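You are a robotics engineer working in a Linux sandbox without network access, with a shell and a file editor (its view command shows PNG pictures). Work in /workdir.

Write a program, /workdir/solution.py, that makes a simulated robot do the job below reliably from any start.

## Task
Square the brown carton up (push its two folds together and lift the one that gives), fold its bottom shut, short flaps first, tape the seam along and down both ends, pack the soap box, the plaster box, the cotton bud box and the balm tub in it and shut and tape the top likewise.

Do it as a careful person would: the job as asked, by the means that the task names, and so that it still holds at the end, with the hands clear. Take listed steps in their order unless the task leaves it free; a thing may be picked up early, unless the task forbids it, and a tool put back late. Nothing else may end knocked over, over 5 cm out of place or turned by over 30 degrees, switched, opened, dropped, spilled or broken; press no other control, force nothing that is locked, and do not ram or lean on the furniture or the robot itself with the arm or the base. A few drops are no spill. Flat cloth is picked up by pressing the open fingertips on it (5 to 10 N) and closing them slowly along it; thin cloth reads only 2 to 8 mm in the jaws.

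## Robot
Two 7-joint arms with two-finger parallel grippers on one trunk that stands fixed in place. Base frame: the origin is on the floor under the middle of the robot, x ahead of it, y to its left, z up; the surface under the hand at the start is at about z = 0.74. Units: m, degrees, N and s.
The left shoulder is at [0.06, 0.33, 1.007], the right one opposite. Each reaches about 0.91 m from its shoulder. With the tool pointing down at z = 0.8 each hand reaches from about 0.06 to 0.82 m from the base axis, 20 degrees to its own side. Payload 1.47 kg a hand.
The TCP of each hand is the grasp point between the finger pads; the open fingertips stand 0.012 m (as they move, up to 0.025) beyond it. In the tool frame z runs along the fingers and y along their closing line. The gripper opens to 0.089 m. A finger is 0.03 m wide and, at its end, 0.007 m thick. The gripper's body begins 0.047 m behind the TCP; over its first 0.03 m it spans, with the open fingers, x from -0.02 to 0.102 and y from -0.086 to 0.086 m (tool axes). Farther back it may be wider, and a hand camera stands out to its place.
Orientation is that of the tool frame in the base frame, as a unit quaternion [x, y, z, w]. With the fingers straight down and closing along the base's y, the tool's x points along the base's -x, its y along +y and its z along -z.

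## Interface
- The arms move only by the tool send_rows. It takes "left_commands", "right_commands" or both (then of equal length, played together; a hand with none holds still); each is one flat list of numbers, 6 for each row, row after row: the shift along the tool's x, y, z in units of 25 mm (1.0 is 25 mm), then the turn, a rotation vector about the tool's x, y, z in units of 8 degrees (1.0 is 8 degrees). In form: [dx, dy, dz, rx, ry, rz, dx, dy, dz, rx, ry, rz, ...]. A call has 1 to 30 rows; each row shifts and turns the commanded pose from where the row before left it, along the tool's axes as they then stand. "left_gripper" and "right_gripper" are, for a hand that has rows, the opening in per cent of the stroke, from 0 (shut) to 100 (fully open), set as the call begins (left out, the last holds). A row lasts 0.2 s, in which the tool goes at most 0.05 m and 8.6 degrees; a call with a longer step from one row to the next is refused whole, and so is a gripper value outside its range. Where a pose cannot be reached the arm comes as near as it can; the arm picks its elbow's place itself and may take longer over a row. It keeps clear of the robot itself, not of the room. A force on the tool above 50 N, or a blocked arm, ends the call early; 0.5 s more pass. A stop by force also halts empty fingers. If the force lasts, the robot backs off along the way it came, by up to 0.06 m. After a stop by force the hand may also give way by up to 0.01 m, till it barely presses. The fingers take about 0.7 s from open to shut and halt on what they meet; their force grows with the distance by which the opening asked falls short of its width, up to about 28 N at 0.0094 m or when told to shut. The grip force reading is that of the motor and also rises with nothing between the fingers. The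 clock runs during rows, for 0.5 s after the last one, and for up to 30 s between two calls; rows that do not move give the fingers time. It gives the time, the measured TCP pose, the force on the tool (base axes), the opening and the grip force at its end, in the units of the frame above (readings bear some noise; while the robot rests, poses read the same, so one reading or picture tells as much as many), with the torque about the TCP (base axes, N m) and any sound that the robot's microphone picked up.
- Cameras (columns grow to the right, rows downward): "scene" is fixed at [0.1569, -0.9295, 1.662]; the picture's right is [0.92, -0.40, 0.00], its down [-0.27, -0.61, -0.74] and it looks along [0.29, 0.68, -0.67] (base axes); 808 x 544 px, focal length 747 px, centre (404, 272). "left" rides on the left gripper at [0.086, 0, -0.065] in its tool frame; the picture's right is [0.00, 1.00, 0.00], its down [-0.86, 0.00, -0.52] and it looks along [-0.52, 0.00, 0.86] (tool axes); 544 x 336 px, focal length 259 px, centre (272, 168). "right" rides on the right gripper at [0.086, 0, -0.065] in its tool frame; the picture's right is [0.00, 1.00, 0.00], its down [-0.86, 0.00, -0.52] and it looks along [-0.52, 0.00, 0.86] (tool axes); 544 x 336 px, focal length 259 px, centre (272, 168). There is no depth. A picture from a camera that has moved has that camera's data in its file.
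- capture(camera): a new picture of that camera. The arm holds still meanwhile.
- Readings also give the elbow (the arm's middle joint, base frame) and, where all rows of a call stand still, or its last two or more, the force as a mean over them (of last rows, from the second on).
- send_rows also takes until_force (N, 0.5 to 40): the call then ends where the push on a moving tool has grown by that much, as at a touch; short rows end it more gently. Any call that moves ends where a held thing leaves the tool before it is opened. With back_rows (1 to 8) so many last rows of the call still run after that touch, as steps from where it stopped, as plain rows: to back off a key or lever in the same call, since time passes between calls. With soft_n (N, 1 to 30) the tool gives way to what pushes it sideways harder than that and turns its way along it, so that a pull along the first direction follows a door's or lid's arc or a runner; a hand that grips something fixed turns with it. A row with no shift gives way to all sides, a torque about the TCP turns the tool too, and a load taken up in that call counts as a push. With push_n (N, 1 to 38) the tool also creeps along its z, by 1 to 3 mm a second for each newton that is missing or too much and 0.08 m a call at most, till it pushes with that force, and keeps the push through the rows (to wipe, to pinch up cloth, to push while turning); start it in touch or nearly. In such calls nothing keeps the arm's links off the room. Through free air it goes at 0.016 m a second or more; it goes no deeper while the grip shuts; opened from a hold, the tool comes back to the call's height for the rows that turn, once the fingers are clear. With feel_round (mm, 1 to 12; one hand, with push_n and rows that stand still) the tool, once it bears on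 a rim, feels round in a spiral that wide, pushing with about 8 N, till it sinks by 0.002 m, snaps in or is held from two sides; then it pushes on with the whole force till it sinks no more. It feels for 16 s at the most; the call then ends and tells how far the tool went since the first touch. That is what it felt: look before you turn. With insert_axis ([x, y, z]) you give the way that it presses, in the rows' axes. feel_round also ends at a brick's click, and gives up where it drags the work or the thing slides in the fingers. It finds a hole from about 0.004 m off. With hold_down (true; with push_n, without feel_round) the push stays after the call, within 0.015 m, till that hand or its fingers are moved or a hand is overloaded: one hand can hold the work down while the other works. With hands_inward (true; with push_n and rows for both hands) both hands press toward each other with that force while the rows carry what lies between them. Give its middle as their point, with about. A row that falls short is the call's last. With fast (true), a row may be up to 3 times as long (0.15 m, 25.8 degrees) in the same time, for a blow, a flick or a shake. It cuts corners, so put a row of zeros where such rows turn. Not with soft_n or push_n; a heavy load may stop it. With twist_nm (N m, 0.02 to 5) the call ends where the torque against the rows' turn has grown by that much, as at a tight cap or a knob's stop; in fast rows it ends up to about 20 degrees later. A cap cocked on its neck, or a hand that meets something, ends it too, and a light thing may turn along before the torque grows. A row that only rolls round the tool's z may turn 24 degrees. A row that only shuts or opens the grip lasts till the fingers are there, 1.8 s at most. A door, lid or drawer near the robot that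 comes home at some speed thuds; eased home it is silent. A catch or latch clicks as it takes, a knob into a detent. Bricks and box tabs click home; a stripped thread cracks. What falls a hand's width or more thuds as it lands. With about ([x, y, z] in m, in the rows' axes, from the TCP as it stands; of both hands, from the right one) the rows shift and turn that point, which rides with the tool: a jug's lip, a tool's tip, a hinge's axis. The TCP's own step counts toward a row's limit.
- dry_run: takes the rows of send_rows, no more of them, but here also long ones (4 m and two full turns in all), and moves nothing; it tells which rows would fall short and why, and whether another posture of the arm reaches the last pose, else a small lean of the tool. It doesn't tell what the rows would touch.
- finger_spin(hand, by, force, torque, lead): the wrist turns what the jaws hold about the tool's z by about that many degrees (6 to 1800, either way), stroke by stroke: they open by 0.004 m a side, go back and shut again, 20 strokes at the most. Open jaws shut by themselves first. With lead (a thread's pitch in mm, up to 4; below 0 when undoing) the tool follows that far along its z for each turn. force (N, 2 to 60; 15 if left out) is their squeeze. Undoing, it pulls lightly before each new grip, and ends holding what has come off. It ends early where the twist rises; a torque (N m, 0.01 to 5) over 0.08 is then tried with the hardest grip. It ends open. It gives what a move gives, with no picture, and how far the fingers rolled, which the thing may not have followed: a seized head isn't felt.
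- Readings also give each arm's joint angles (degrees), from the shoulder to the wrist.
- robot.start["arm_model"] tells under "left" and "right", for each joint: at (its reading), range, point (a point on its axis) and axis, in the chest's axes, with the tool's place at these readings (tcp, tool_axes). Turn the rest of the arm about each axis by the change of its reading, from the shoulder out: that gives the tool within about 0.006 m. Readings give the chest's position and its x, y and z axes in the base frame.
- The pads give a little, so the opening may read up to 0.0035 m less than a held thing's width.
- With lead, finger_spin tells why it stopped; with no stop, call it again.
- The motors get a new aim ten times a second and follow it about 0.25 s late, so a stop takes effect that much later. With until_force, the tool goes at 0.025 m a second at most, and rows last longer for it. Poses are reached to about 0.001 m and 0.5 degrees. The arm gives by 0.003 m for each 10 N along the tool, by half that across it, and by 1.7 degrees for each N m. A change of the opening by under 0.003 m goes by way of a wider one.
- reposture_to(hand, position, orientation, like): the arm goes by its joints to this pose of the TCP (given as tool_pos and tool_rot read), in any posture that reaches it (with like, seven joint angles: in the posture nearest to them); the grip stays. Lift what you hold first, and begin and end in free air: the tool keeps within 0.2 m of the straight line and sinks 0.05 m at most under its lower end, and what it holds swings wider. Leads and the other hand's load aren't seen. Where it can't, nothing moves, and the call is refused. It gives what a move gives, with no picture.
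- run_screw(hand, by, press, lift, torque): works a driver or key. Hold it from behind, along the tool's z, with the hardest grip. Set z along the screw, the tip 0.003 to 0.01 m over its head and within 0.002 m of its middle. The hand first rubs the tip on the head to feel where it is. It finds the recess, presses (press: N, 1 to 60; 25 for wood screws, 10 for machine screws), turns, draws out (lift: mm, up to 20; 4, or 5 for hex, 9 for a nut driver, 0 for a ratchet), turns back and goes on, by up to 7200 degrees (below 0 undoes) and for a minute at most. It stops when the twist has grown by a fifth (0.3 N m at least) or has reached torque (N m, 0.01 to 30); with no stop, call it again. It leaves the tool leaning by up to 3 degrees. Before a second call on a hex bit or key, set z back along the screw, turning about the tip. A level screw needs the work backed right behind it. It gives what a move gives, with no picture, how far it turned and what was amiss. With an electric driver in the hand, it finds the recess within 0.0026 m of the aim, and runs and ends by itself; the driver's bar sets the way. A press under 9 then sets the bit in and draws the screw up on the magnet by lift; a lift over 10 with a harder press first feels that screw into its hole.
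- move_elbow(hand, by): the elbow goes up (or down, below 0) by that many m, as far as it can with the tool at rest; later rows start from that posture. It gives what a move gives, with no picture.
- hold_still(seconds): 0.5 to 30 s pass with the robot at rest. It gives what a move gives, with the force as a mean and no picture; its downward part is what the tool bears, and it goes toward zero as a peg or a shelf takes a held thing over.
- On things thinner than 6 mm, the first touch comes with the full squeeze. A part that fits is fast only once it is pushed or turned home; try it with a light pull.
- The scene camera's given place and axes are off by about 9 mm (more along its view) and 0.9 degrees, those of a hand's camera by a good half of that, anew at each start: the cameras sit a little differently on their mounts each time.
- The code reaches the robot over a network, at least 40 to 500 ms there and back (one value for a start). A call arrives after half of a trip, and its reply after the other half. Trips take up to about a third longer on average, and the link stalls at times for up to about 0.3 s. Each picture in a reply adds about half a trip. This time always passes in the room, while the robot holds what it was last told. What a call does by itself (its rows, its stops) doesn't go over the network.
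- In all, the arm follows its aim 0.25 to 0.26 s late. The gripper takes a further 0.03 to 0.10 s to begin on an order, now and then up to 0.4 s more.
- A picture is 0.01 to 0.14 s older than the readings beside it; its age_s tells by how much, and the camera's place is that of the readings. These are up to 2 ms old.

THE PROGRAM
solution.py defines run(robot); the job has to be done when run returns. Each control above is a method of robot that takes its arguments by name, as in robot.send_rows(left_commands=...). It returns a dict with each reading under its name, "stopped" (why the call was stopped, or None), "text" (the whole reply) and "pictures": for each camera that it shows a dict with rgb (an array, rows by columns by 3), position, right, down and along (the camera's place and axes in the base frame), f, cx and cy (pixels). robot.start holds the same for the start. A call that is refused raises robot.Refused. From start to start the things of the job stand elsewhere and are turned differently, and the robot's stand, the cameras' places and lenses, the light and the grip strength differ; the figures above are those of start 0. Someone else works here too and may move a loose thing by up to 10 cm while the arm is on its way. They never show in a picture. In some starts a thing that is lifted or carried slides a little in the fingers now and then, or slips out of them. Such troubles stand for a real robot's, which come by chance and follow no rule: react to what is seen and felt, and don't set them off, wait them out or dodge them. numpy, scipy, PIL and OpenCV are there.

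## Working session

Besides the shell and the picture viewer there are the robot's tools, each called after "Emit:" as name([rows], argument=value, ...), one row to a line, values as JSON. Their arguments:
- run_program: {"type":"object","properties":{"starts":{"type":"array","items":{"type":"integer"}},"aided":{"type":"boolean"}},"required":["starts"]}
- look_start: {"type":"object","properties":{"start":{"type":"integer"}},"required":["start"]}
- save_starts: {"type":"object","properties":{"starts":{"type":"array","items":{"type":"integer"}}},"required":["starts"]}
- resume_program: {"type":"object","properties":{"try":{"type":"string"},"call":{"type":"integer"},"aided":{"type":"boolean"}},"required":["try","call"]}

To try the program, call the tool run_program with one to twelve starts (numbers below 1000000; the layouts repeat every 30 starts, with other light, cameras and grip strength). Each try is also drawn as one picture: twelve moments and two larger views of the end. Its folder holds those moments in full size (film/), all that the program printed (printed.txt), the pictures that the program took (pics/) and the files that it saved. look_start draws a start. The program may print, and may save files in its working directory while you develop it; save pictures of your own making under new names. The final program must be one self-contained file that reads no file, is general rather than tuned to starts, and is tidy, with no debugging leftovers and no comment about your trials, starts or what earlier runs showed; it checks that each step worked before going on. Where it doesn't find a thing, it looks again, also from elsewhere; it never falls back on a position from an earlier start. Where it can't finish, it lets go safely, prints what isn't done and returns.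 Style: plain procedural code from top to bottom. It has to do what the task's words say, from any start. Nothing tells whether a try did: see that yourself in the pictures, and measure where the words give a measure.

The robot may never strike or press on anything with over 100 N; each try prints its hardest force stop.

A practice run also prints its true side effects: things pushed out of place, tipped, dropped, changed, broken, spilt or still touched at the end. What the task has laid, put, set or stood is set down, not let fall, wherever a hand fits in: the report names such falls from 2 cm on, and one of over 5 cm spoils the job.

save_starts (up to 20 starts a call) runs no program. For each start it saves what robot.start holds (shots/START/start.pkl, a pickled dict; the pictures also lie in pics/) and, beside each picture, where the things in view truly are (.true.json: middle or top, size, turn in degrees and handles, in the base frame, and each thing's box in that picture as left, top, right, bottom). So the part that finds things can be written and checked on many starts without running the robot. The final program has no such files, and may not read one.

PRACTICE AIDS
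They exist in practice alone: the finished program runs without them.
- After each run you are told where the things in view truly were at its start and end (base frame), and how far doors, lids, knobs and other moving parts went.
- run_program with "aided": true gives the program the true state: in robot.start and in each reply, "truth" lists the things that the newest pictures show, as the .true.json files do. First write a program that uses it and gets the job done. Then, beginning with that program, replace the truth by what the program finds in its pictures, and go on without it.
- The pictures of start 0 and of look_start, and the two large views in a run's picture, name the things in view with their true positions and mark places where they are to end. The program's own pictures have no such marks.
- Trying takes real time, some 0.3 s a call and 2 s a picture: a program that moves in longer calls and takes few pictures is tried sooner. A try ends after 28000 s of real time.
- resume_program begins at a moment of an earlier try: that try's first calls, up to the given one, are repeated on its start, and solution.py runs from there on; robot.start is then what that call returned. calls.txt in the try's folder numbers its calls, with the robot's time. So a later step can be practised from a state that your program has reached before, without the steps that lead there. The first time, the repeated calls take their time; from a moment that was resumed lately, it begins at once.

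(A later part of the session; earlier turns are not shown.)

```bash
cd /workdir; sed -n 1,310p src/c_steps.py
```

```text
# ---------------------------------------------------------------- the carton

def approach_carton(poses_at, wrist=None, widths=None, others=()):
    """Bring the hands to poses over the carton and look, till the carton stays where it was seen."""
    for _ in range(4):
        box = S["box"]
        if wrist:
            rise()
            for hand, pose in poses_at(box).items():
                swing(hand, shifted(pose, Z * max(0, 1.0 - pose[0][2])), wrist)
        go(poses_at(box), rows=4, widths=widths)
        wrist, seen = None, see_carton(poses_at(box), others)
        if norm(seen["mid"] - box["mid"]) < 0.025 and seen["u"] @ box["u"] > cos(8):
            return seen
    raise Trouble("the carton does not stay in its place")


def look_down(hand, x, y, height=0.45, lean=0):
    """A view of a place on the table from high above, with the fingers open."""
    rise([hand])
    swing(hand, camera_pose(np.array([x, y, TABLE]), turn(Y, lean) @ -Z, height, -X), CAMERA_FAR)
    grip(hand, STROKE)
    return photo(hand)


def survey():
    """Find the flat carton, learn from it how the cameras sit, and pick the place to work at."""
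    for x in (0.47, 0.56, 0.42):
        S["mount"] = {hand: np.zeros(6) for hand in HANDS}
        views = [look_down("right", x, -0.17), look_down("left", x, 0.26)]
        flat = {"u": Y, "v": X, "angle": 2.0, "stance": "lying", "bottom": np.zeros(4), "top": np.zeros(4)}
        box = carton_in(views[:1], [{**flat, "mid": spot} for spot in blobs(views[0], coloured(views[0], "card"), TABLE + 0.007)], 42, 0.03)
        if box:
            go({hand: camera_pose(box["mid"] + 0.17 * side * Y, -Z, 0.38, turn(Z, -70 * side) @ -X) for hand, side in SIDES.items()})
            box = calibrate(views + [photo(hand) for hand in HANDS], box)
        if box:
            x, y = front_wall(box)[:2]
            S.update(box=box, work=np.array([max(0.405, x - 0.087), max(-0.135, y - 0.155), TABLE]), leaflet=np.array([x + 0.185, y - 0.05, TABLE]))
            S["home"] = (np.array([x + 0.08, y - 0.40, TABLE + GUN_HALF]), np.eye(3))
            return
    raise Trouble("the flat carton is not to be seen")


def front_wall(box):
    """The middle of the wall that a lying carton rests on, at the table's height."""
    point = box["mid"] + box["u"] * 0.075 * cos(box["angle"])
    return np.array([point[0], point[1], TABLE])


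def pressed_together(u, least):
    return min(side * reading(hand, "contact_force") @ u for hand, side in SIDES.items()) > least


def square_up():
    """Push the two folds together, lift the right one, and bend the walls past square so that they spring back to it."""
    gap = 0.030

    def left_edge(box, s, lean):
        axes = tool_axes(-sin(lean) * box["u"] - cos(lean) * Z, box["v"])
        return place(front_wall(box) + s * box["u"] + Z * (0.0003 + 0.014 * sin(lean)), axes, [0, 0.007, TIP])

    def right_edge(box, s, height, lean):
        axes = tool_axes(sin(lean) * box["u"] - cos(lean) * Z, box["v"])
        return place(front_wall(box) + s * box["u"] + Z * height, axes, [0, gap / 2, tip_length(gap)])

    def outside(box, margin, lift=0.0):
        start = box["angle"] if box["angle"] > 10 else 2
        return {"left": shifted(left_edge(box, 0.11 + margin, 10), Z * lift),
                "right": right_edge(box, -0.11 - 0.15 * cos(start) - margin, 0.008 + 0.15 * (sin(start) - sin(2)) + lift, 20)}

    box = approach_carton(lambda b: outside(b, 0.014, 0.07), CAMERA_FAR, {"left": 0, "right": gap})
    u, start = box["u"], box["angle"] if box["angle"] > 10 else 2
    touch(outside(box, 0.014, 0.004))
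    go(outside(box, 0.014), rows=2)
    squeeze = np.interp(start, [0, 10, 30, 80], [0.017, 0.017, 0.006, 0.002])
    go(outside(box, -squeeze), rows=10)
    if start < 10 and not pressed_together(u, 5):
        raise Trouble("the fingertips did not get the folds")
    (left, left_axes), (right, right_axes) = measured("left"), measured("right")
    left_fold = (left + left_axes @ [0, 0.007, TIP] - front_wall(box)) @ u
    hinge = (right + right_axes @ [0, gap / 2, tip_length(gap)] - front_wall(box)) @ u + 0.15 * cos(start)

    def opening(angle):
        slide = 0.04 * (angle - start) / (90 - start)
        push = np.interp(angle, [0, 10, 30, 80], [0.018, 0.018, 0.006, 0.002])
        sag = np.interp(angle, [0, 20, 60, 80], [0, 0, 0.005, 0.007])
        return {"left": left_edge(box, left_fold - slide - push, np.interp(angle, [20, 70], [10, 25])),
                "right": right_edge(box, hinge - slide + (push - 0.15) * cos(angle), 0.008 + 0.15 * (sin(angle) - sin(2)) - sag, 20)}

    def top_edge(angle, sag=None, lean=0):
        sag = np.interp(angle, [85, 110, 125], [0.005, 0.003, 0.001]) if sag is None else sag
        return {"right": right_edge(box, hinge - 0.04 - 0.15 * cos(angle), 0.0065 + 0.15 * sin(angle) - sag, lean)}

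    angles = np.r_[span(2, 15, 1.3), span(15, 80, 2.6)]
    sweep(opening, angles[angles > min(start, 79)])
    go({"left": shifted(S["left"], u * 0.002), **top_edge(86, 0.010, 10)}, rows=6)
    go({"left": shifted(S["left"], u * 0.003), **top_edge(92, 0.007, 2)}, rows=6)
    shift("left", u * 0.012 + Z * 0.004, rows=3)
    shift("left", u * 0.02 + Z * 0.06)
    shift("left", u * 0.10 + Z * 0.12)
    sweep(top_edge, span(92, 135, 3))
    wait(22)
    sweep(top_edge, span(135, 105, 3))
    go(top_edge(100, -0.02), rows=4)
    shift("right", -u * 0.10 + Z * 0.10)
    S["box"] = {**box, "mid": front_wall(box) - u * 0.04 + Z * MIDDLE["lying"], "angle": 90.0}
    box = approach_carton(over_ends, CAMERA_UP, others=[{"angle": angle} for angle in (2.0, 35.0, 65.0)])
    if abs(box["angle"] - 90) > 8:
        raise Trouble("the carton is not square")


def at_ends(point, u, tilt, reach):
    """Both hands with their fingertips on the end walls, reach from the point, swung by tilt about u."""
    down = turn(u, tilt) @ -Z
    return {hand: place(point + side * reach * u, tool_axes(-side * cos(38) * u + sin(38) * down, -down), [0.015, 0, tip_length(0.056)])
            for hand, side in SIDES.items()}


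def over_ends(box):
    return at_ends(np.array([box["mid"][0], box["mid"][1], 0.97]), box["u"], 0, 0.20)


def work_spot(stance):
    """Where the carton is to stand: within reach of both hands, and clear of the tape gun."""
    x, y = S["work"][:2]
    x, y = {"bottom up": (x, y), "lying": (x - 0.02, y + 0.04), "upright": (x, -0.085)}[stance]
    return np.array([x, max(y, S["home"][0][1] + 0.235), TABLE])


def in_place(box):
    return box["stance"] == S["stance"] and norm((box["mid"] - work_spot(S["stance"]))[:2]) < 0.03 and box["u"] @ Y > cos(13)


def approach_work(*arguments, **options):
    box = approach_carton(*arguments, **options)
    if not in_place(box):
        raise Trouble("the carton has left the place of work")
    return box


def carry_carton(tilt, end_tilt, stance):
    """Press the carton between the hands, turn it about its length and set it down at the place of work."""
    spot, above = work_spot(stance), 0.03 if stance == "upright" else 0.0
    box = approach_carton(over_ends, CAMERA_UP, dict.fromkeys(HANDS, 0.052))
    S["stance"] = stance
    if box["stance"] == stance:
        if in_place(box):
            return
        tilt = end_tilt = 0
    u, hold = box["u"], box["mid"] + Z * above
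    rest = spot + Z * MIDDLE[stance] + turn(Y, end_tilt - tilt) @ Z * above

    def carried(k, lift):
        point = hold + (rest - hold) * k
        swung = abs(end_tilt - tilt) * k
        point[2] = TABLE + (hold[2] - TABLE) * cos(swung) + (rest[2] - TABLE) * sin(swung) + lift
        return at_ends(point, unit(u + (Y - u) * k), tilt + (end_tilt - tilt) * k, 0.107)

    touch(at_ends(hold + Z * 0.04, u, tilt, 0.15))
    touch(at_ends(hold, u, tilt, 0.128))
    go(carried(0, 0), step=0.004)
    if not pressed_together(u, 3):
        raise Trouble("the hands do not hold the carton")
    # The fingers open a little on the way, so that one of them may lift off the wall without ending the move.
    stations = [(0, 0.008), (0, 0.016)] + [(k, 0.016) for k in span(0, 1, 0.05)] + [(1, lift) for lift in span(0.016, 0, 0.003)]
    sweep(lambda station: carried(*station), stations, dict.fromkeys(HANDS, 0.056))
    go(at_ends(rest, Y, end_tilt, 0.12), step=0.004, widths=dict.fromkeys(HANDS, 0.06))
    go(at_ends(rest + Z * 0.03, Y, end_tilt, 0.15), step=0.015)
    S["box"] = {**box, "mid": spot + Z * MIDDLE[stance], "u": Y, "v": X, "stance": stance}
    if approach_carton(over_ends, others=[{"stance": box["stance"]}])["stance"] != stance:
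        raise Trouble("the carton did not come to stand " + stance)


def folded(box, *angles):
    """The carton's upper flaps, folded in by these angles: left, right, front, back."""
    return {upper_end(box): np.array(angles, float)}


def fold_short_flaps():
    """Fold both short flaps in together, far enough and for long enough that they stay down."""
    def pressing(box, angle, off=0.0, lift=0.0):
        poses = {}
        for hand, side in SIDES.items():
            inward = -side * box["u"]
            along, out = sin(angle) * inward + cos(angle) * Z, sin(angle) * Z - cos(angle) * inward
            point = box["mid"] - 0.1115 * inward + Z * (0.047 + lift) + 0.055 * along + (0.0015 + off) * out
            edge = -0.015 * np.clip((105 - angle) / 15, -1, 1)
            poses[hand] = place(point, tool_axes(sin(15) * inward - cos(15) * Z, -inward), [edge, 0, TIP])
        return poses

    def hovering(box):
        return pressing(box, 0, 0.03, 0.07)

    box = approach_work(hovering, CAMERA_OUT, {"left": 0, "right": 0})
    deepest = 138 if box["stance"] == "upright" else 142
    touch(pressing(box, 0, 0.025))
    go(pressing(box, 0), step=0.008)
    sweep(lambda angle: pressing(box, angle), np.r_[span(0, 130, 6), span(130, deepest, 3)])
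    wait(30)
    sweep(lambda angle: pressing(box, angle), span(deepest, 60, 6))
    go(pressing(box, 45, lift=0.07), step=0.02)
    S["box"] = {**box, **folded(box, 86, 86, 0, 0)}
    box = approach_carton(hovering, others=[folded(box, *angles, 0, 0) for angles in ((10, 86), (86, 10), (10, 10))])
    if min(box[upper_end(box)][:2]) < 60:
        raise Trouble("a short flap does not stay down")


def from_near(box):
    """The left hand's axes for holding the seam, leaning back out of the tape gun's way."""
    back = sin(28) * box["u"] - cos(28) * box["v"]
    return tool_axes(-sin(55) * back - cos(55) * Z, -back)


def on_seam(box, s, lift):
    """The left hand with one open fingertip on each long flap."""
    return place(box["mid"] + s * box["u"] + Z * (HALF_H + lift), from_near(box), [-0.015, 0, tip_length(0.06)])


def fold_long_flaps():
    """Fold both long flaps shut and leave the left hand holding them."""
    def pressing(box, angle, off=0.0, lift=0.0):
        u, poses = box["u"], {}
        for hand, side in SIDES.items():
            inward = side * box["v"]
            along, out = sin(angle) * inward + cos(angle) * Z, sin(angle) * Z - cos(angle) * inward
            hinge = box["mid"] - 0.0765 * inward - u * (0.05 if side > 0 else 0.091) + Z * (0.051 + lift)
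            point = hinge + ((0.062 if side > 0 else 0.059) + 0.003 * cos(angle)) * along + (off + np.interp(angle, [0, 32], [0.008, 0.0015])) * out
            # One corner of each fingertip keeps its place on the flap: sliding would drag the carton about.
            axes = from_near(box) if side > 0 else tool_axes(sin(28) * u - cos(28) * Z + sin(8) * box["v"], -u)
            poses[hand] = place(point, axes, [-0.015 * side, 0.007 * np.sign(axes[:, 1] @ inward), TIP])
        return poses

    def hovering(box):
        return pressing(box, 0, 0.02, 0.07)

    rise()
    swing("right", shifted(hovering(S["box"])["right"], Z * 0.03 - Y * 0.05), CAMERA_OUT)
    swing("left", shifted(hovering(S["box"])["left"], Z * 0.04 + Y * 0.12), FROM_NEAR)
    box = approach_work(hovering, widths={"left": 0, "right": 0}, others=[folded(S["box"], 86, 86, long, long) for long in (0, 50, 90)])
    u, v = box["u"], box["v"]
    touch(pressing(box, 0, 0.02))
    go(pressing(box, 0), step=0.008)
    sweep(lambda angle: pressing(box, angle), span(0, 94, 5))
    for width in (0.02, 0.04, 0.06):
        point = box["mid"] - 0.059 * u - 0.019 * v + Z * 0.056
        go({"left": place(point, from_near(box), [-0.015, width / 2 + 0.0035, tip_length(width)])}, rows=2, widths={"left": width})
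    go({"left": on_seam(box, -0.031, -0.010)}, rows=3)
    S["way out"]["left"] = [on_seam(box, -0.031, 0.06)]
    shift("right", Z * 0.02, step=0.005)
    shift("right", Z * 0.09 - u * 0.09)
    S["box"] = {**box, **folded(box, 90, 90, 90, 90)}
    see_carton(["right"])
    check_hold()


def check_hold():
    """The left hand has to press on the flaps with both fingertips, one on each side of the seam."""
    (position, axes), force = measured("left"), reading("left", "contact_force")
    tips = axes @ [-0.015, 0, tip_length(0.06)]
    moment, aside = reading("left", "moment") - np.cross(tips, force), (position + tips - S["box"]["mid"]) @ S["box"]["v"]
    if force[2] < 6 or abs(np.cross(Z, moment) @ axes[:, 1]) > 0.025 * force[2] or abs(aside) > 0.012:
        raise Trouble("the long flaps are not held shut")


# ---------------------------------------------------------------- the tape gun

def about_nose(gun, angle, lean, lift=0.0, at=GUN_GRIP):
    """The right hand at the handle of a gun that lay on either face and is tipped up about its nose."""
    face = np.sign(gun[1][2, 2])
    axes, mirror = gun[1] * [1, face, face], [1, face, 1]
    point = gun[0] + axes @ (GUN_NOSE * mirror + turn(Y, angle) @ ((at - GUN_NOSE) * mirror)) + Z * lift
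    return {"right": place(point, axes @ turn(Y, -lean) @ np.diag([face, -face, -1]), [0, 0, 0.0245])}


def level(gun):
    """The pose of a gun that lies on a face, without the tilt that a fit leaves."""
    return np.array([gun[0][0], gun[0][1], TABLE + GUN_HALF]), tool_axes(Z * gun[1][2, 2], gun[1][:, 0])


def lift_gun(gun):
    """Pinch the handle lightly, tip the gun up till it hangs from the fingers, then grip it hard."""
    for _ in range(3):
        go(about_nose(gun, 0, 0, 0.2), widths={"right": 0.056})
        touch(about_nose(gun, 0, 0, 0.07))
        guess, gun = gun, gun_in([photo("right")], [gun])
        if gun is None:
            raise Trouble("the tape gun is no longer where it was")
        gun = level(gun)
        if norm(gun[0] - guess[0]) < 0.015:
            break
    if not S["astray"]:
        S["home"] = gun
    touch(about_nose(gun, 0, 0, 0.04))
    touch(about_nose(gun, 0, 0), 6)
    go(about_nose(gun, 0, 0), rows=5, widths={"right": 0.0187})
    if not 0.0195 < reading("right", "width") < 0.026:
        grip("right", 0.056)
        raise Trouble("the fingers did not get the gun's handle")
    S["astray"], S["holding"]["right"], S["held"] = "tape gun", (0.012, None), held([0, 0, 0.028, 90 + 7 * gun[1][2, 2], 0, 0])
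    sweep(lambda angle: about_nose(gun, angle, 0.52 * angle), span(0, 65, 2.5))
    grip("right", 0)
    go(about_nose(gun, 65, 0.52 * 65, 0.04), step=0.01)
    wait(0.5)
    S["closed"] = reading("right", "width")
    check_seat()


def pinched():
    """The point of the gun that lies between the fingertips."""
    return S["held"][1].T @ ([0, 0, 0.0245] - S["held"][0])
```

```bash
cd /workdir; sed -n 310,610p src/c_steps.py
```

```text
    return S["held"][1].T @ ([0, 0, 0.0245] - S["held"][0])


def check_seat():
    seen, slid = see_held_gun(), GUN_GRIP[0] - pinched()[0]
    if not seen or slid > 0.018:
        S["way out"]["right"] = [shifted(pose, Z * max(slid, 0)) for pose in S["way out"]["right"]]
        raise Trouble("the tape gun does not hang in the fingers as it should")


def take_gun():
    for ahead, aside in ((0, 0), (0.08, 0.08), (-0.08, -0.08)):
        view = look_down("right", min(S["home"][0][0] + ahead, 0.7), S["home"][0][1] + aside, 0.42)
        gun = gun_in([view], gun_guesses(view, [np.eye(3)]))
        if gun:
            return lift_gun(level(gun))
    raise Trouble("the tape gun is not to be seen")


def return_gun():
    """Stand the gun on its nose where it lay, and lay it down with a light grip."""
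    def laying(angle, lift=0.0):
        lean = np.degrees(np.arctan2(S["held"][1][2, 0], S["held"][1][0, 0])) - 60
        # The nose slides ahead by about a centimetre as the gun goes down.
        gun = shifted(S["home"], -0.011 * S["home"][1][:, 0])
        return about_nose(gun, angle, lean * angle / 60, lift, pinched())

    go(laying(60, 0.06), step=0.02, spin=5)
    see_held_gun()
    go(laying(60, 0.025), step=0.02, spin=3)
    go(laying(60, -0.006), step=0.005, until_force=3)
    sweep(laying, span(60, 3, 2.5), {"right": 0.0187})
    go(laying(0, -0.004), step=0.003, until_force=4)
    release("right", 0.056)
    shift("right", Z * 0.07, step=0.02)
    gun = gun_in([photo("right")], [S["home"]])
    rise(["right"])
    if gun is None or not at_home(gun):
        raise Trouble("the tape gun is not back in its place")
    S["astray"] = None


def at_home(gun):
    return norm(gun[0] - S["home"][0]) < 0.025 and norm(rotvec(gun[1] @ S["home"][1].T)) < np.radians(12)


def gun_at(box, s, height, lean, aside=0.0):
    """The right hand's pose for the roller's middle at s along the seam and a height over the shut flaps."""
    ahead = -box["u"]
    axes = tool_axes(box["v"], -cos(lean) * ahead - sin(lean) * Z)
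    point = box["mid"] + s * ahead + Z * (HALF_H + height) + aside * box["v"]
    return {"right": place(point, axes @ S["held"][1].T, S["held"][0] + S["held"][1] @ ROLLER)}


def roller_state(box, lean):
    """Where the roller is, and the force on it: as a vector, and as an angle from the first wall's normal."""
    position, axes = measured("right")
    origin, gun = axes @ S["held"][0], axes @ S["held"][1]
    arm, weight = origin + gun @ ROLLER, -Z * GUN_WEIGHT
    moment = reading("right", "moment") - np.cross(origin + gun @ GUN_MASS_AT, weight)
    force = unit(arm) * ((reading("right", "contact_force") - weight) @ unit(arm)) + np.cross(moment, arm) / (arm @ arm)
    force -= box["v"] * (force @ box["v"])
    if norm(force) > 18:
        raise Trouble("the roller is caught")
    at = position + arm - box["mid"]
    return {"s": -at @ box["u"], "height": at[2] - HALF_H, "aside": at @ box["v"], "force": force, "lean": lean,
            "angle": (np.degrees(np.arctan2(force[2], force @ box["u"])) + 90) % 360 - 90}


def roll(box, state, by, angle, push, lean=None):
    """Move the roller on, pressing it with push on a face whose normal has that angle."""
    lean = state["lean"] if lean is None else lean
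    ahead = -box["u"]

    def give(force, lean):
        along = cos(lean) * ahead + sin(lean) * Z
        return 0.0026 * force - 0.0021 * along * (along @ force)

    if reading("right", "width") > S["closed"] + 0.0012:
        # The load pries the fingers open: more of it would only turn the gun in them.
        push = min(push, max(norm(state["force"]), 4.5))
    roller = S["held"][0] + S["held"][1] @ ROLLER
    point = S["right"][0] + S["right"][1] @ roller + by - 0.5 * state["aside"] * box["v"]
    point += give(state["force"], state["lean"]) - give(push * (sin(angle) * Z - cos(angle) * ahead), lean)
    pose = place(point, turn(np.cross(Z, ahead), state["lean"] - lean) @ S["right"][1], roller)
    rows = int(max(norm(pose[0] - S["right"][0]) / 0.006, abs(lean - state["lean"]) / 2.5)) + 1
    play({"right": between(S["right"], pose, rows) + [pose] * 3})
    return roller_state(box, lean)


def bring_gun(box):
    """Carry the gun to the carton's left end: low and behind the carton, or over it where there is no room."""
    aside, low = min(0.16, S["leaflet"][0] - 0.045 - box["mid"][0]), TABLE + 0.05 - box["mid"][2] - HALF_H
    if aside > 0.135:
        way = [(0.17, low, 50, aside), (-0.10, low, 45, aside), (-0.175, low, 62, aside - 0.02), (-0.175, -0.06, 76, 0.06)]
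    else:
        way = [(0.22, 0.03, 45, 0.09), (0.03, 0.03, 42, 0.08), (-0.16, 0.03, 50, 0.08), (-0.16, -0.02, 72, 0.03)]
    for station in way + [(-0.15, -0.06, 86, 0)]:
        advance("right", gun_at(box, *station)["right"], step=0.03, spin=5)
    check_seat()
    advance("right", gun_at(box, -0.15, -0.06, 86)["right"], rows=3)


def tape_seam():
    """Roll tape up the left wall, along the seam and down the right wall, and cut it."""
    box, stay = S["box"], np.zeros(3)
    u, v = box["u"], box["v"]
    check_hold()
    state = roll(box, roller_state(box, 86), -u * 0.025, 0, 1)
    for push in (2.5, 3, 3.5, 4, 4.5, 5, 5.5):
        state = roll(box, state, stay, 0, push)
    while state["height"] < -0.014 or state["angle"] < 20 and state["height"] < 0.015:
        if state["height"] < -0.04:
            S["heard"].clear()
        state = roll(box, state, Z * np.clip(-0.004 - state["height"], 0.005, 0.0125), 0, 5.5)
    S["way out"]["right"].append(gun_at(box, -0.145, 0.01, 86)["right"])
    for _ in range(16):
        if state["angle"] < 76:
            a = np.clip(state["angle"], 0, 90)
            b = min(a + 30, 90)
            state = roll(box, state, ROLLER_R * ((cos(b) - cos(a)) * u + (sin(b) - sin(a)) * Z), b, 5.5)
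    for _ in range(2):
        state = roll(box, state, -u * 0.012, 90, 7)
    if state["s"] < -0.1 or state["force"] @ u > 4:
        raise Trouble("the roller did not get over the edge")
    shift("left", Z * 0.03, step=0.004)
    shift("left", -v * 0.12, step=0.02)
    S["way out"]["left"] = [S["left"]]
    state = roller_state(box, 86)
    while state["s"] < 0.085:
        S["way out"]["right"] = [gun_at(box, 0.20, 0.04, 45)["right"], shifted(S["right"], Z * 0.05)]
        state = roll(box, state, -u * 0.02, 90, 6.5, np.interp(state["s"] + 0.02, [-0.085, 0.085], [86, 25]))
        if state["height"] < -0.005:
            raise Trouble("the roller is off the seam")
    go({"left": shifted(on_seam(box, 0.06, 0.02), -v * 0.12)}, step=0.02)
    go({"left": on_seam(box, 0.06, 0.02)}, step=0.02)
    go({"left": on_seam(box, 0.06, -0.010)}, step=0.005)
    S["way out"] = {"left": [on_seam(box, 0.06, 0.03)], "right": [gun_at(box, 0.20, 0.0, 45)["right"], gun_at(box, 0.15, 0.03, 25)["right"]]}
    state = roller_state(box, state["lean"])
    while state["force"][2] > 2.5 and state["s"] < 0.14:
        state = roll(box, state, -u * 0.004, 90, 5.5, 25)
    state = roll(box, state, -u * 0.003 - Z * 0.012, 180, 0, 8)
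    S["way out"]["right"] = [gun_at(box, 0.20, -0.03, 55)["right"], gun_at(box, 0.16, -0.03, 20)["right"]]
    for _ in range(5):
        if -state["force"] @ u < 4.7:
            state = roll(box, state, -Z * max(0.014 + state["height"], 0), 180, 5.5)
    for depth in (0.016, 0.026, 0.037):
        state = roll(box, state, -Z * max(depth + state["height"], 0), 180, 5.5)
    # A second strip closes any gap in the first, wherever it parts itself.
    S["rolled"] = "snap" not in S["heard"] or upper_end(box) in S["strips"]
    S["strips"].append(upper_end(box))
    state = roll(box, state, -Z * (0.052 + state["height"]), 180, 5.5)
    S["heard"].clear()
    for lean in (25, 40, 45, 50, 55):
        if "snap" not in S["heard"]:
            state = roll(box, state, stay, 180, 4.5, lean)
    roll(box, state, stay, 180, 0)
    shift("right", -u * 0.03, step=0.005)
    go(gun_at(box, 0.20, -0.03, 55), step=0.015, spin=4)
    shift("left", Z * 0.03, step=0.005)
    S["way out"] = {hand: [] for hand in HANDS}
    upright = tool_axes(-Z, S["left"][1][:, 0])
    go({"left": (S["left"][0] + Z * 0.05, upright)}, step=0.02, spin=6)
    go({"left": (box["mid"] * [1, 1, 0] + u * 0.14 + Z * 1.02, upright)}, step=0.03)


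def shut_and_tape():
    if not S["rolled"]:
        fold_long_flaps()
        take_gun()
        bring_gun(S["box"])
        tape_seam()
        return_gun()
    box = approach_carton(over_ends, CAMERA_UP)
    rolled, S["rolled"] = S["rolled"], False
    if not rolled or not all(taped(view, box) for view in S["views"]):
        raise Trouble("the tape does not run in one piece from end wall to end wall")


# ---------------------------------------------------------------- the goods

def find_good(name):
    """Look for one of the goods to the left of the carton, from one place after another."""
    x, y = S["work"][0] + 0.08, S["box"]["mid"][1] + 0.37
    for ahead, aside, lean in ((0, 0, 18), (0.1, 0, 0), (-0.1, 0, 18), (0, -0.15, 10)):
        good = good_in([look_down("left", x + ahead, y + aside, 0.42, lean)], name)
        if good:
            return good
    S["astray"] = name
    raise Trouble("the %s is not to be seen" % name)


def over_good(name, good, lift):
    """The left hand across the width of one of the goods, with the camera on the side away from the arm."""
    along = X if name == "balm tub" else good[1][:, 1]
    along = along * np.sign(along @ (good[0] - shoulder("left")))
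    point = np.array([good[0][0], good[0][1], TRAY_TOP + 0.009 + lift])
    return {"left": place(point, tool_axes(-Z, along), [0, 0, tip_length(GOODS[name][0])])}


def handy(name, good):
    """Whether one of the goods lies flat to the left of the carton, with room for the hand."""
    flat = good[1][2, 2] > cos(12) and good[0][2] < TABLE + 0.036
    return flat and good[0][1] > S["box"]["mid"][1] + HALF_L and room([over_good(name, good, 0)["left"]], GOODS[name][0] + 0.022) > 0.004


def in_carton(good):
    at = good[0] - S["box"]["mid"]
    return abs(at @ S["box"]["u"]) < HALF_L and abs(at @ S["box"]["v"]) < HALF_W and at[2] < 0.02


def take_good(name):
    """Grip one of the goods and lift it."""
    width = GOODS[name][0]
    good = find_good(name)
    for _ in range(7):
        if not handy(name, good):
            S["astray"] = name
            raise Trouble("the %s does not lie ready to be gripped" % name)
        go(over_good(name, good, 0.12), widths={"left": width + 0.022})
        go(over_good(name, good, 0.07), step=0.03)
        guess, good = good, good_in([photo("left")], name)
        if good is None or norm((good[0] - guess[0])[:2]) > 0.015:
            good = good or find_good(name)
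        elif go(over_good(name, good, 0.04), until_force=6) and go(over_good(name, good, 0), until_force=6):
            break
        else:
            # A finger stands on a neighbour: slide it into the gap, and widen the gap to both sides.
            shift("left", -Z * 0.003, rows=3)
            closing = S["left"][1][:, 1]
            side = closing * np.sign(np.cross(Z, reading("left", "moment")) @ closing)
            shift("left", -0.024 * side, step=0.003)
            shift("left", 0.024 * side, step=0.003)
            shift("left", Z * 0.03, step=0.01)
    else:
        raise Trouble("the fingers find no room beside the " + name)
    grip("left", width - 0.008)
    if abs(reading("left", "width") - width) > 0.0045:
        grip("left", width + 0.022)
        raise Trouble("the fingers did not get the " + name)
    S["astray"], S["holding"]["left"] = name, (width - 0.006, S["left"])
    go(over_good(name, good, 0.08), step=0.02)


def pack(name, end, side):
    """Set one of the goods into a quarter of the carton. The far ones are then pushed to the wall, to leave room for the fingers."""
    width = GOODS[name][0]

    def inside(box, aside, lift, lean=0.0, pitch=6.0):
        u, v = end * box["u"], box["v"]
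        point = box["mid"] + 0.046 * u + aside * v + Z * (lift + 0.007 - HALF_H)
        return place(point, tool_axes(sin(pitch) * u + sin(lean) * v - cos(lean) * Z, -u), [0, 0, tip_length(width)])

    if name in S["packed"]:
        return
    take_good(name)
    x, y = S["left"][0][:2]
    go({"left": (np.array([max(x - 0.04, min(x, S["work"][0])), y, 0.98]), S["left"][1])}, step=0.03)
    halfway = turn(Z, (heading(S["left"][1]) - 90 * end) / 2) @ X
    go({"left": (np.array([S["work"][0], S["box"]["mid"][1] + 0.2, 1.0]), tool_axes(-Z, halfway))}, step=0.03, spin=6)
    box = approach_work(lambda b: {"left": inside(b, 0, 0.215, 0, 0), "right": over_ends(b)["right"]})
    good = good_in(S["views"][:1], name, S["left"][0][2] - tip_length(width) - 0.009, [np.eye(3)])
    if good and norm((good[0] - S["left"][0])[:2]) > 0.012:
        raise Trouble("the %s sits off the middle of the fingers" % name)
    # The hand is nearly as wide as the carton: it leans, so that its knuckles pass the flaps' edges one after the other.
    lean = 16 * side
    for aside, lift in ((0.028, 0.19), (0.029, 0.104), (0.016, 0.096), (0.016, 0.075)):
        advance("left", inside(box, aside * side, lift, lean), touch, force=7, spin=3)
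    go({"left": inside(box, 0.025 * side, 0.064, lean)}, step=0.006)
    on_floor = go({"left": inside(box, 0.025 * side, 0.028, lean)}, until_force=7)
    if on_floor:
        go({"left": inside(box, 0.025 * side, 0.010, lean)}, step=0.004, until_force=3)
    release("left", width + 0.007)
    S["packed"].add(name)
    go({"left": inside(box, 0.025 * side, 0.06, lean)}, step=0.008)
    if not on_floor:
        go({"left": inside(box, 0.014 * side, 0.085, lean)}, step=0.008)
    go({"left": inside(box, 0, 0.06 if on_floor else 0.085)}, rows=8, widths={"left": 0})
    S["way out"]["left"] = [inside(box, 0, lift) for lift in (0.215, 0.085)]
    for aside in (-0.025, -0.036):
        if side > 0 and on_floor:
            go({"left": inside(box, aside, 0.05, -11)}, step=0.008, spin=3)
            if go({"left": inside(box, aside, 0.012, -11)}, until_force=7):
                go({"left": inside(box, 0.075 - width - 0.013, 0.012, 4)}, step=0.004)
                break
    go({"left": inside(box, 0, 0.085)}, step=0.015)
    go({"left": inside(box, 0, 0.215)}, step=0.025)
    S["way out"]["left"] = []
    good = good_in([photo("left")], name, TABLE + 0.007)
    if good is None or not in_carton(good):
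        raise Trouble("the %s is not seen in the carton" % name)
    S["astray"] = None
```

```bash
cd /workdir; cat dev/stray.py; cat dev/proxy2.py; cat dev/sum.py
```

```text
# stray.py: kinematic trial of the recoveries for many fallen poses
import sys,time; sys.argv,args=['x'],sys.argv[1:]
exec(open('/workdir/dev/fake.py').read().split("if __name__")[0])
S=G['S']; X,Y,Z=np.eye(3); turn=G['turn']
class Stop(Exception): pass
def trial(c,stance,name,pose):
    setup(c); r=Fake(c,8); S.clear()
    S.update({"robot": r, "now": r.start, "heard": [], "white": {}, "holding": {}, "way out": {h: [] for h in G['HANDS']},"astray": name, "stance": stance, "rolled": False, "strips": [], "packed": set()})
    S.update({h:G['measured'](h) for h in G['HANDS']}); x,y=c
    S.update(work=A([max(0.405, x - 0.087), max(-0.135, y - 0.155), .74]), leaflet=A([x + 0.185, y - 0.05, .74]),home=(A([x+.06,y-.41,.769]),turn(Z,5)))
    mid=G['work_spot'](stance)+Z*G['MIDDLE'][stance]; S['box']=dict(mid=mid,u=Y,v=X,angle=90.,stance=stance,bottom=A([90.]*4) if stance=='upright' else A([86,86,53,53.]),top=A([86,86,53,53.]) if stance=='upright' and name=='tape gun' else np.zeros(4))
    thing=(A([mid[0]+pose[0][0],mid[1]+pose[0][1],pose[0][2]]),pose[1])
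    parts=G['gun_shape'](thing) if name=='tape gun' else G['good_shape'](name,thing)
    P=np.vstack(parts); P=np.vstack([P]+[(p+p.mean(0))/2 for p in parts]); at=P-mid
    if G['distances'](P).min()<.002 or ((abs(at[:,0])<.08)&(abs(at[:,1])<.115)).any() or thing[0][0]<c[0]-.16: return None
    n=[0]; did=[]
    def find_stray(hand,nm,near):
        n[0]+=1
        if n[0]>1: raise Stop()
        other=G['HANDS'][hand=='left']; G['swing'](other,(A([0.35, 0.42 * G['SIDES'][other], 1.06]), G['tool_axes'](-Z, X)), G['CAMERA_FAR'])
        G['swing'](hand,(A([0.5, np.clip(thing[0][1],-.45,.45), 1.1]), G['tool_axes'](-Z, X)), G['CAMERA_FAR']); r.bad.clear(); S['views']=[0]; return thing
    G['find_stray']=find_stray; G['good_in']=lambda *a:None
    def seize(hand,point,closings,width,*how):
        G['reading']=lambda h,nm: width if nm=='width' else O['reading'](h,nm)
        ok=O['seize'](hand,point,closings,width,*how)
        if ok: did.append('seize')
        return ok
    def shove(*a): did.append('shove'); p=S[a[0]][0]; return O['shove'](*a)
    G['seize'],G['shove']=seize,shove
    try: (G['fetch_gun'](mid) if name=='tape gun' else G['fetch_good'](name,mid)); did.append('handy')
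    except Stop: pass
    except G['Trouble'] as t: did.append('FAIL '+str(t)[:30])
    return ' '.join(did),' '.join('%s=%d'%x for v in r.bad.values() for x in v.items())
O={k:G[k] for k in ('seize','shove','reading')}
rng=np.random.default_rng(int(args[1])); k=0
while k<int(args[2]):
    c=(rng.choice([.371,.421,.471,.521,.571]),rng.choice([-.055,-.005,.045])); yaw=rng.uniform(-180,180)
    if args[0]=='gun':
        name='tape gun'; stance=rng.choice(['bottom up','upright']); kind=rng.choice(['up','down','rollup','rolldown'],p=[.4,.3,.15,.15]); p=[rng.uniform(-.05,.25),rng.uniform(-.42,.25)]
        if rng.random()<.7: yaw=rng.choice([-90,90,0])+rng.normal(0,25)
        R={'up':np.eye(3),'down':turn(X,180),'rollup':turn(Y,-22)@turn(X,-90),'rolldown':turn(Y,-7)@turn(X,90)}[kind]; z={'up':.769,'down':.769,'rollup':.789,'rolldown':.785}[kind]
    else:
        name=rng.choice(list(G['GOODS'])); stance='upright'; kind=rng.choice(['flat','edge','end'],p=[.5,.3,.2]); p=[rng.uniform(-.1,.2),rng.uniform(-.1,.25)]
        R={'flat':np.eye(3),'edge':turn(Y,90),'end':turn(X,90)}[kind]; z=.74+np.abs(R[2])@G['GOODS'][name]/2
    t0=time.time(); o=trial(c,stance,name,([*p,z],turn(Z,yaw)@R))
    if o: k+=1; print('c%.2f,%.2f %s %s %s at %.2f,%.2f y%.0f: %s | %s (%.0fs)'%(*c,stance[:2],name[:4],kind,*p,yaw,*o,time.time()-t0),flush=True)


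# ---- practice-only wrapper: records and logs replies, replays them when resuming ----
import pickle as _pk, builtins as _bi, traceback as _tb, sys as _sys
_LOG=open('log.txt','w'); _TR={}
def dbg(*a): _bi.print(*a,file=_LOG); _LOG.flush()
def _f(p,k=1): return ','.join('%.0f'%(x*k) for x in p)
_NAMES=['%s wall'%n for n in ('left','right','front','back')]+['%s %s flap'%(n,e) for e in ('bottom','top') for n in ('left','right','front','back')]
def _better(b,T):
    if not b: return b
    for e in ('bottom','top'): b[e]=[T.get('brown carton %s %s flap'%(n,e),{}).get('now',0) for n in ('left','right','front','back')]
    idx=[];P=[]
    for k,n in enumerate(_NAMES):
        t=T.get('brown carton'+('' if n=='front wall' else ' '+n))
        if t: idx.append(k); P.append(t['centre'])
    if len(idx)<3: return b
    def mk(p): u=turn(Z,p[3])@Y; return dict(b,mid=p[:3],u=u,v=np.cross(u,Z))
    p=np.array([*b['mid'],-np.degrees(np.arctan2(b['u'][0],b['u'][1]))]); f=lambda p:(np.array([x.mean(0) for x in carton_shape(mk(p))])[idx]-P).ravel()
    r=f(p); J=np.column_stack([f(p+d)-r for d in np.eye(4)*1e-3])*1e3
    return mk(p-np.linalg.lstsq(J,r,rcond=None)[0])
def _truth(T):
    o=[]; D={t['name']:t for t in T}
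    try:
        b=_better(true_box(D),D)
        if b: o.append('B[%s] y%.0f W%.0f %s s%s l%s'%(_f(b['mid'],1000),np.degrees(np.arctan2(b['v'][1],b['v'][0])),b['angle'],b['stance'][:2],_f(b['short']),_f(b['long'])))
    except NameError: pass
    return ' '.join(o),D
class _Proxy:
    def __init__(s,robot,src,n):
        s.r=robot; s.Refused=robot.Refused; s.n=n; s.i=0; s.f=open('rec.pkl','wb'); s.old=[]
        if src:
            with open(src,'rb') as f:
                try:
                    while True: s.old.append(_pk.load(f))
                except EOFError: pass
            s.start=s.old.pop(0)
        else: s.start=robot.start
        _pk.dump(s.start,s.f); s.warned=0; s.last={}
    def __getattr__(s,name):
        def call(**kw):
            if _STOP and s.i>_N+170: raise _End()
            s.i+=1; globals()['CALL']=s.i; name_=name
            fr=[(f.name,f.lineno) for f in _tb.extract_stack()[:-1] if 'solution' in f.filename]
            fr=[f for f in fr if f[0] not in ('run','go','play','sweep','shift','photo','g','<listcomp>','<lambda>','attempt')]
            if s.i<=s.n:
                nm,k,rep=s.old[s.i-1][:3]
                same=nm==name and k.keys()==kw.keys() and all((np.shape(k[a])==np.shape(kw[a]) and np.allclose(k[a],kw[a],atol=0.06 if a!='like' else 3)) if not isinstance(k[a],str) else k[a]==kw[a] for a in k)
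                if not same and s.warned<3: s.warned+=1; _bi.print('REPLAY MISMATCH at call',s.i,nm,name)
                kw=k; name_=nm
            else:
                try: rep=getattr(s.r,name)(**kw)
                except s.Refused as e: rep=('refused',str(e))
            keep={k:S[k] for k in ('box','held','work','mount','home') if k in S}
            _pk.dump((name_,kw,rep,fr,keep),s.f); s.f.flush()
            where='>'.join(f[0] for f in fr[-2:])+':%d'%(fr[-1][1] if fr else 0)
            if isinstance(rep,tuple): dbg('#%d'%s.i,where,'REFUSED',rep[1]); raise s.Refused(rep[1])
            tr,D=_truth(rep.get('truth',[])); _TR.update(D); line='#%d %s'%(s.i,where)
            if name_=='capture': line+=' PIC '+kw['camera']
            else:
                line+=' t%.0f'%rep['time_s']
                for h in HANDS:
                    F=rep[h+'_contact_force']
                    if h+'_commands' in kw or kw.get('hand')==h or norm(F)>2.5: line+=' %s[%s] F[%s] w%.0f'%(h[0].upper(),_f(rep[h+'_tool_pos'],1000),_f(F),1000*rep[h+'_width'])
                if name_=='reposture_to': line+=' q'+_f(rep[kw['hand']+'_joint angles'])
            if tr!=s.last.get('B'): line+=' '+tr; s.last['B']=tr
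            for n,t in D.items():
                if n in GOODS or n=='red tape gun':
                    x='%s[%s] y%.0f t%.0f'%(n.split()[-2][:3],_f(t['centre'],1000),t['yaw'],t['tilt']); o=s.last.get(n)
                    if o is None or (norm(np.array(t['centre'])-o)>.0025 and (name_=='capture' or n in GOODS or 'roll' not in where)): line+=' '+x; s.last[n]=np.array(t['centre'])
            if 'heard' in rep['text']: line+=' <%s>'%rep['text'].split('heard:')[-1].split('\n')[0].strip()
            if rep['stopped']: line+=' STOP '+rep['stopped'][11:70]
            if 'out of reach' in rep['text']: line+=' SHORT '+[l for l in rep['text'].split('\n') if 'out of reach' in l][0][:200]
            dbg(line)
            return rep
        return call
_rs=roller_state
def roller_state(box,lean):
    st=_rs(box,lean); dbg('      b%.0f s%.0f h%.0f v%.0f f%.1f a%.0f'%(lean,st['s']*1e3,st['height']*1e3,st['aside']*1e3,norm(st['force']),st['angle'])); return st
def _box(b): return 'B[%s] y%.0f W%.0f %s f%s'%(_f(b['mid'],1000),np.degrees(np.arctan2(b['v'][1],b['v'][0])),b['angle'],b['stance'][:2],_f(b[upper_end(b)]))
def _pose(g): return '[%s] y%.0f up%s'%(_f(g[0],1000),np.degrees(np.arctan2(g[1][1,0],g[1][0,0])),_f(g[1][2],10))
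def _wrap(name,show):
    f=globals()[name]
    def g(*a,**k):
        r=f(*a,**k); dbg('   =%s'%name[:6],show(r,*a) if r is not None or name=='see_held_gun' else None,'q%s'%S.get('q')); return r
    globals()[name]=g
_wrap('carton_in',lambda r,*a:_box(r)); _wrap('gun_in',lambda r,*a:_pose(r)); _wrap('good_in',lambda r,*a:_pose(r))
_wrap('calibrate',lambda r,*a:_box(r)+' '+' '.join(_f(m[:3],1000)+'/'+_f(m[3:],10) for m in S['mount'].values()))
_wrap('see_held_gun',lambda r:str(r)+' roller %s tau %.0f grip %s'%(_f(S['held'][0]+S['held'][1]@ROLLER,1000),np.degrees(np.arctan2(S['held'][1][2,0],S['held'][1][0,0])),_f(S['held'][1].T@([0,0,.0245]-S['held'][0]),1000)))
_wrap('taped',lambda r,*a:r)
_play=play
def play(paths,widths=None,**o):
    if _DROP and globals().get('CALL',0)+1==_DROP[0]:
        h=_DROP[2] if len(_DROP)>2 else list(S['holding'])[0]; k=_DROP[1]; w=reading(h,'width')
        _play({a:p[:k] for a,p in paths.items()})
        p=(paths[h][k:]+paths[h][-1:]*8)[:2]; p+=[shifted(p[-1],Z*.02*min(i,3)) for i in range(1,8)]
        try: note(S['robot'].send_rows(**{h+'_commands':commands(S[h],p),h+'_gripper':float(min(100,(w+(.05 if w<.03 else .012))/.00089))}))
        finally: S[h]=measured(h)
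        return _play({h:[S[h]]*5},{h:0})
    return _play(paths,widths,**o)
def print(*a): _bi.print('#%s'%globals().get('CALL'),*a); dbg('   !!',*a)
class _End(Exception): pass
if _STOP:
    _sf=globals()[_STOP]
    def _stop(*a,**k):
        r=_sf(*a,**k)
        if globals().get('CALL',0)>_N+2: raise _End()
        return r
    globals()[_STOP]=_stop
_run=run
def run(robot):
    try: _run(_Proxy(robot,_SRC,_N))
    except _End: _bi.print('stopped early')
    except Exception: _bi.print(_tb.format_exc()[-700:]); dbg(_tb.format_exc()[-300:])
    _bi.print('calls',globals().get('CALL'))
# sum.py glob: one compact line per try
import sys,glob,re
for d in sorted(glob.glob('/workdir/runs/%s*'%sys.argv[1])):
    T=open(d+'/log.txt').read(); L=T.split('\n'); o=[]
    for i,l in enumerate(L):
        if 'fold_long_flaps>see_carton' in l and 'carton' in L[i+1]:
            m=re.search(r'B\[(\d+),(-?\d+),\d+\] y(-?\d+)',L[i+1]); p=[re.search(r'=carton B\[(\d+),(-?\d+),\d+\] y(-?\d+)',x) for x in L[:i]]; p=[x for x in p if x][-1]
            if m: o.append('fold%+d/%+d'%(int(m[1])-int(p[1]),int(m[3])-int(p[3])))
        if '=see_he' in l and 'check_seat' in L[i-1]: o.append('g'+re.search(r'grip (-?\d+)',l)[1])
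        if '=taped' in l: o.append('T%d/%d'%tuple((min(q[:3]),min(q[3:] or [-1])) for q in [eval(l.split(' q')[1])])[0])
        if '>release' in l or ' release>' in l:
            m=re.search(r'L\[\d+,-?\d+,(\d+)\]',l)
            if m and 'R[' not in l: o.append('p'+m[1])
        if '!!' in l: o.append('!'+l.split('!! ')[1].replace('Trouble: ','')[:28])
    print(d.split('/')[-1][3:],' '.join(o),'snaps',T.count('snap'))
```

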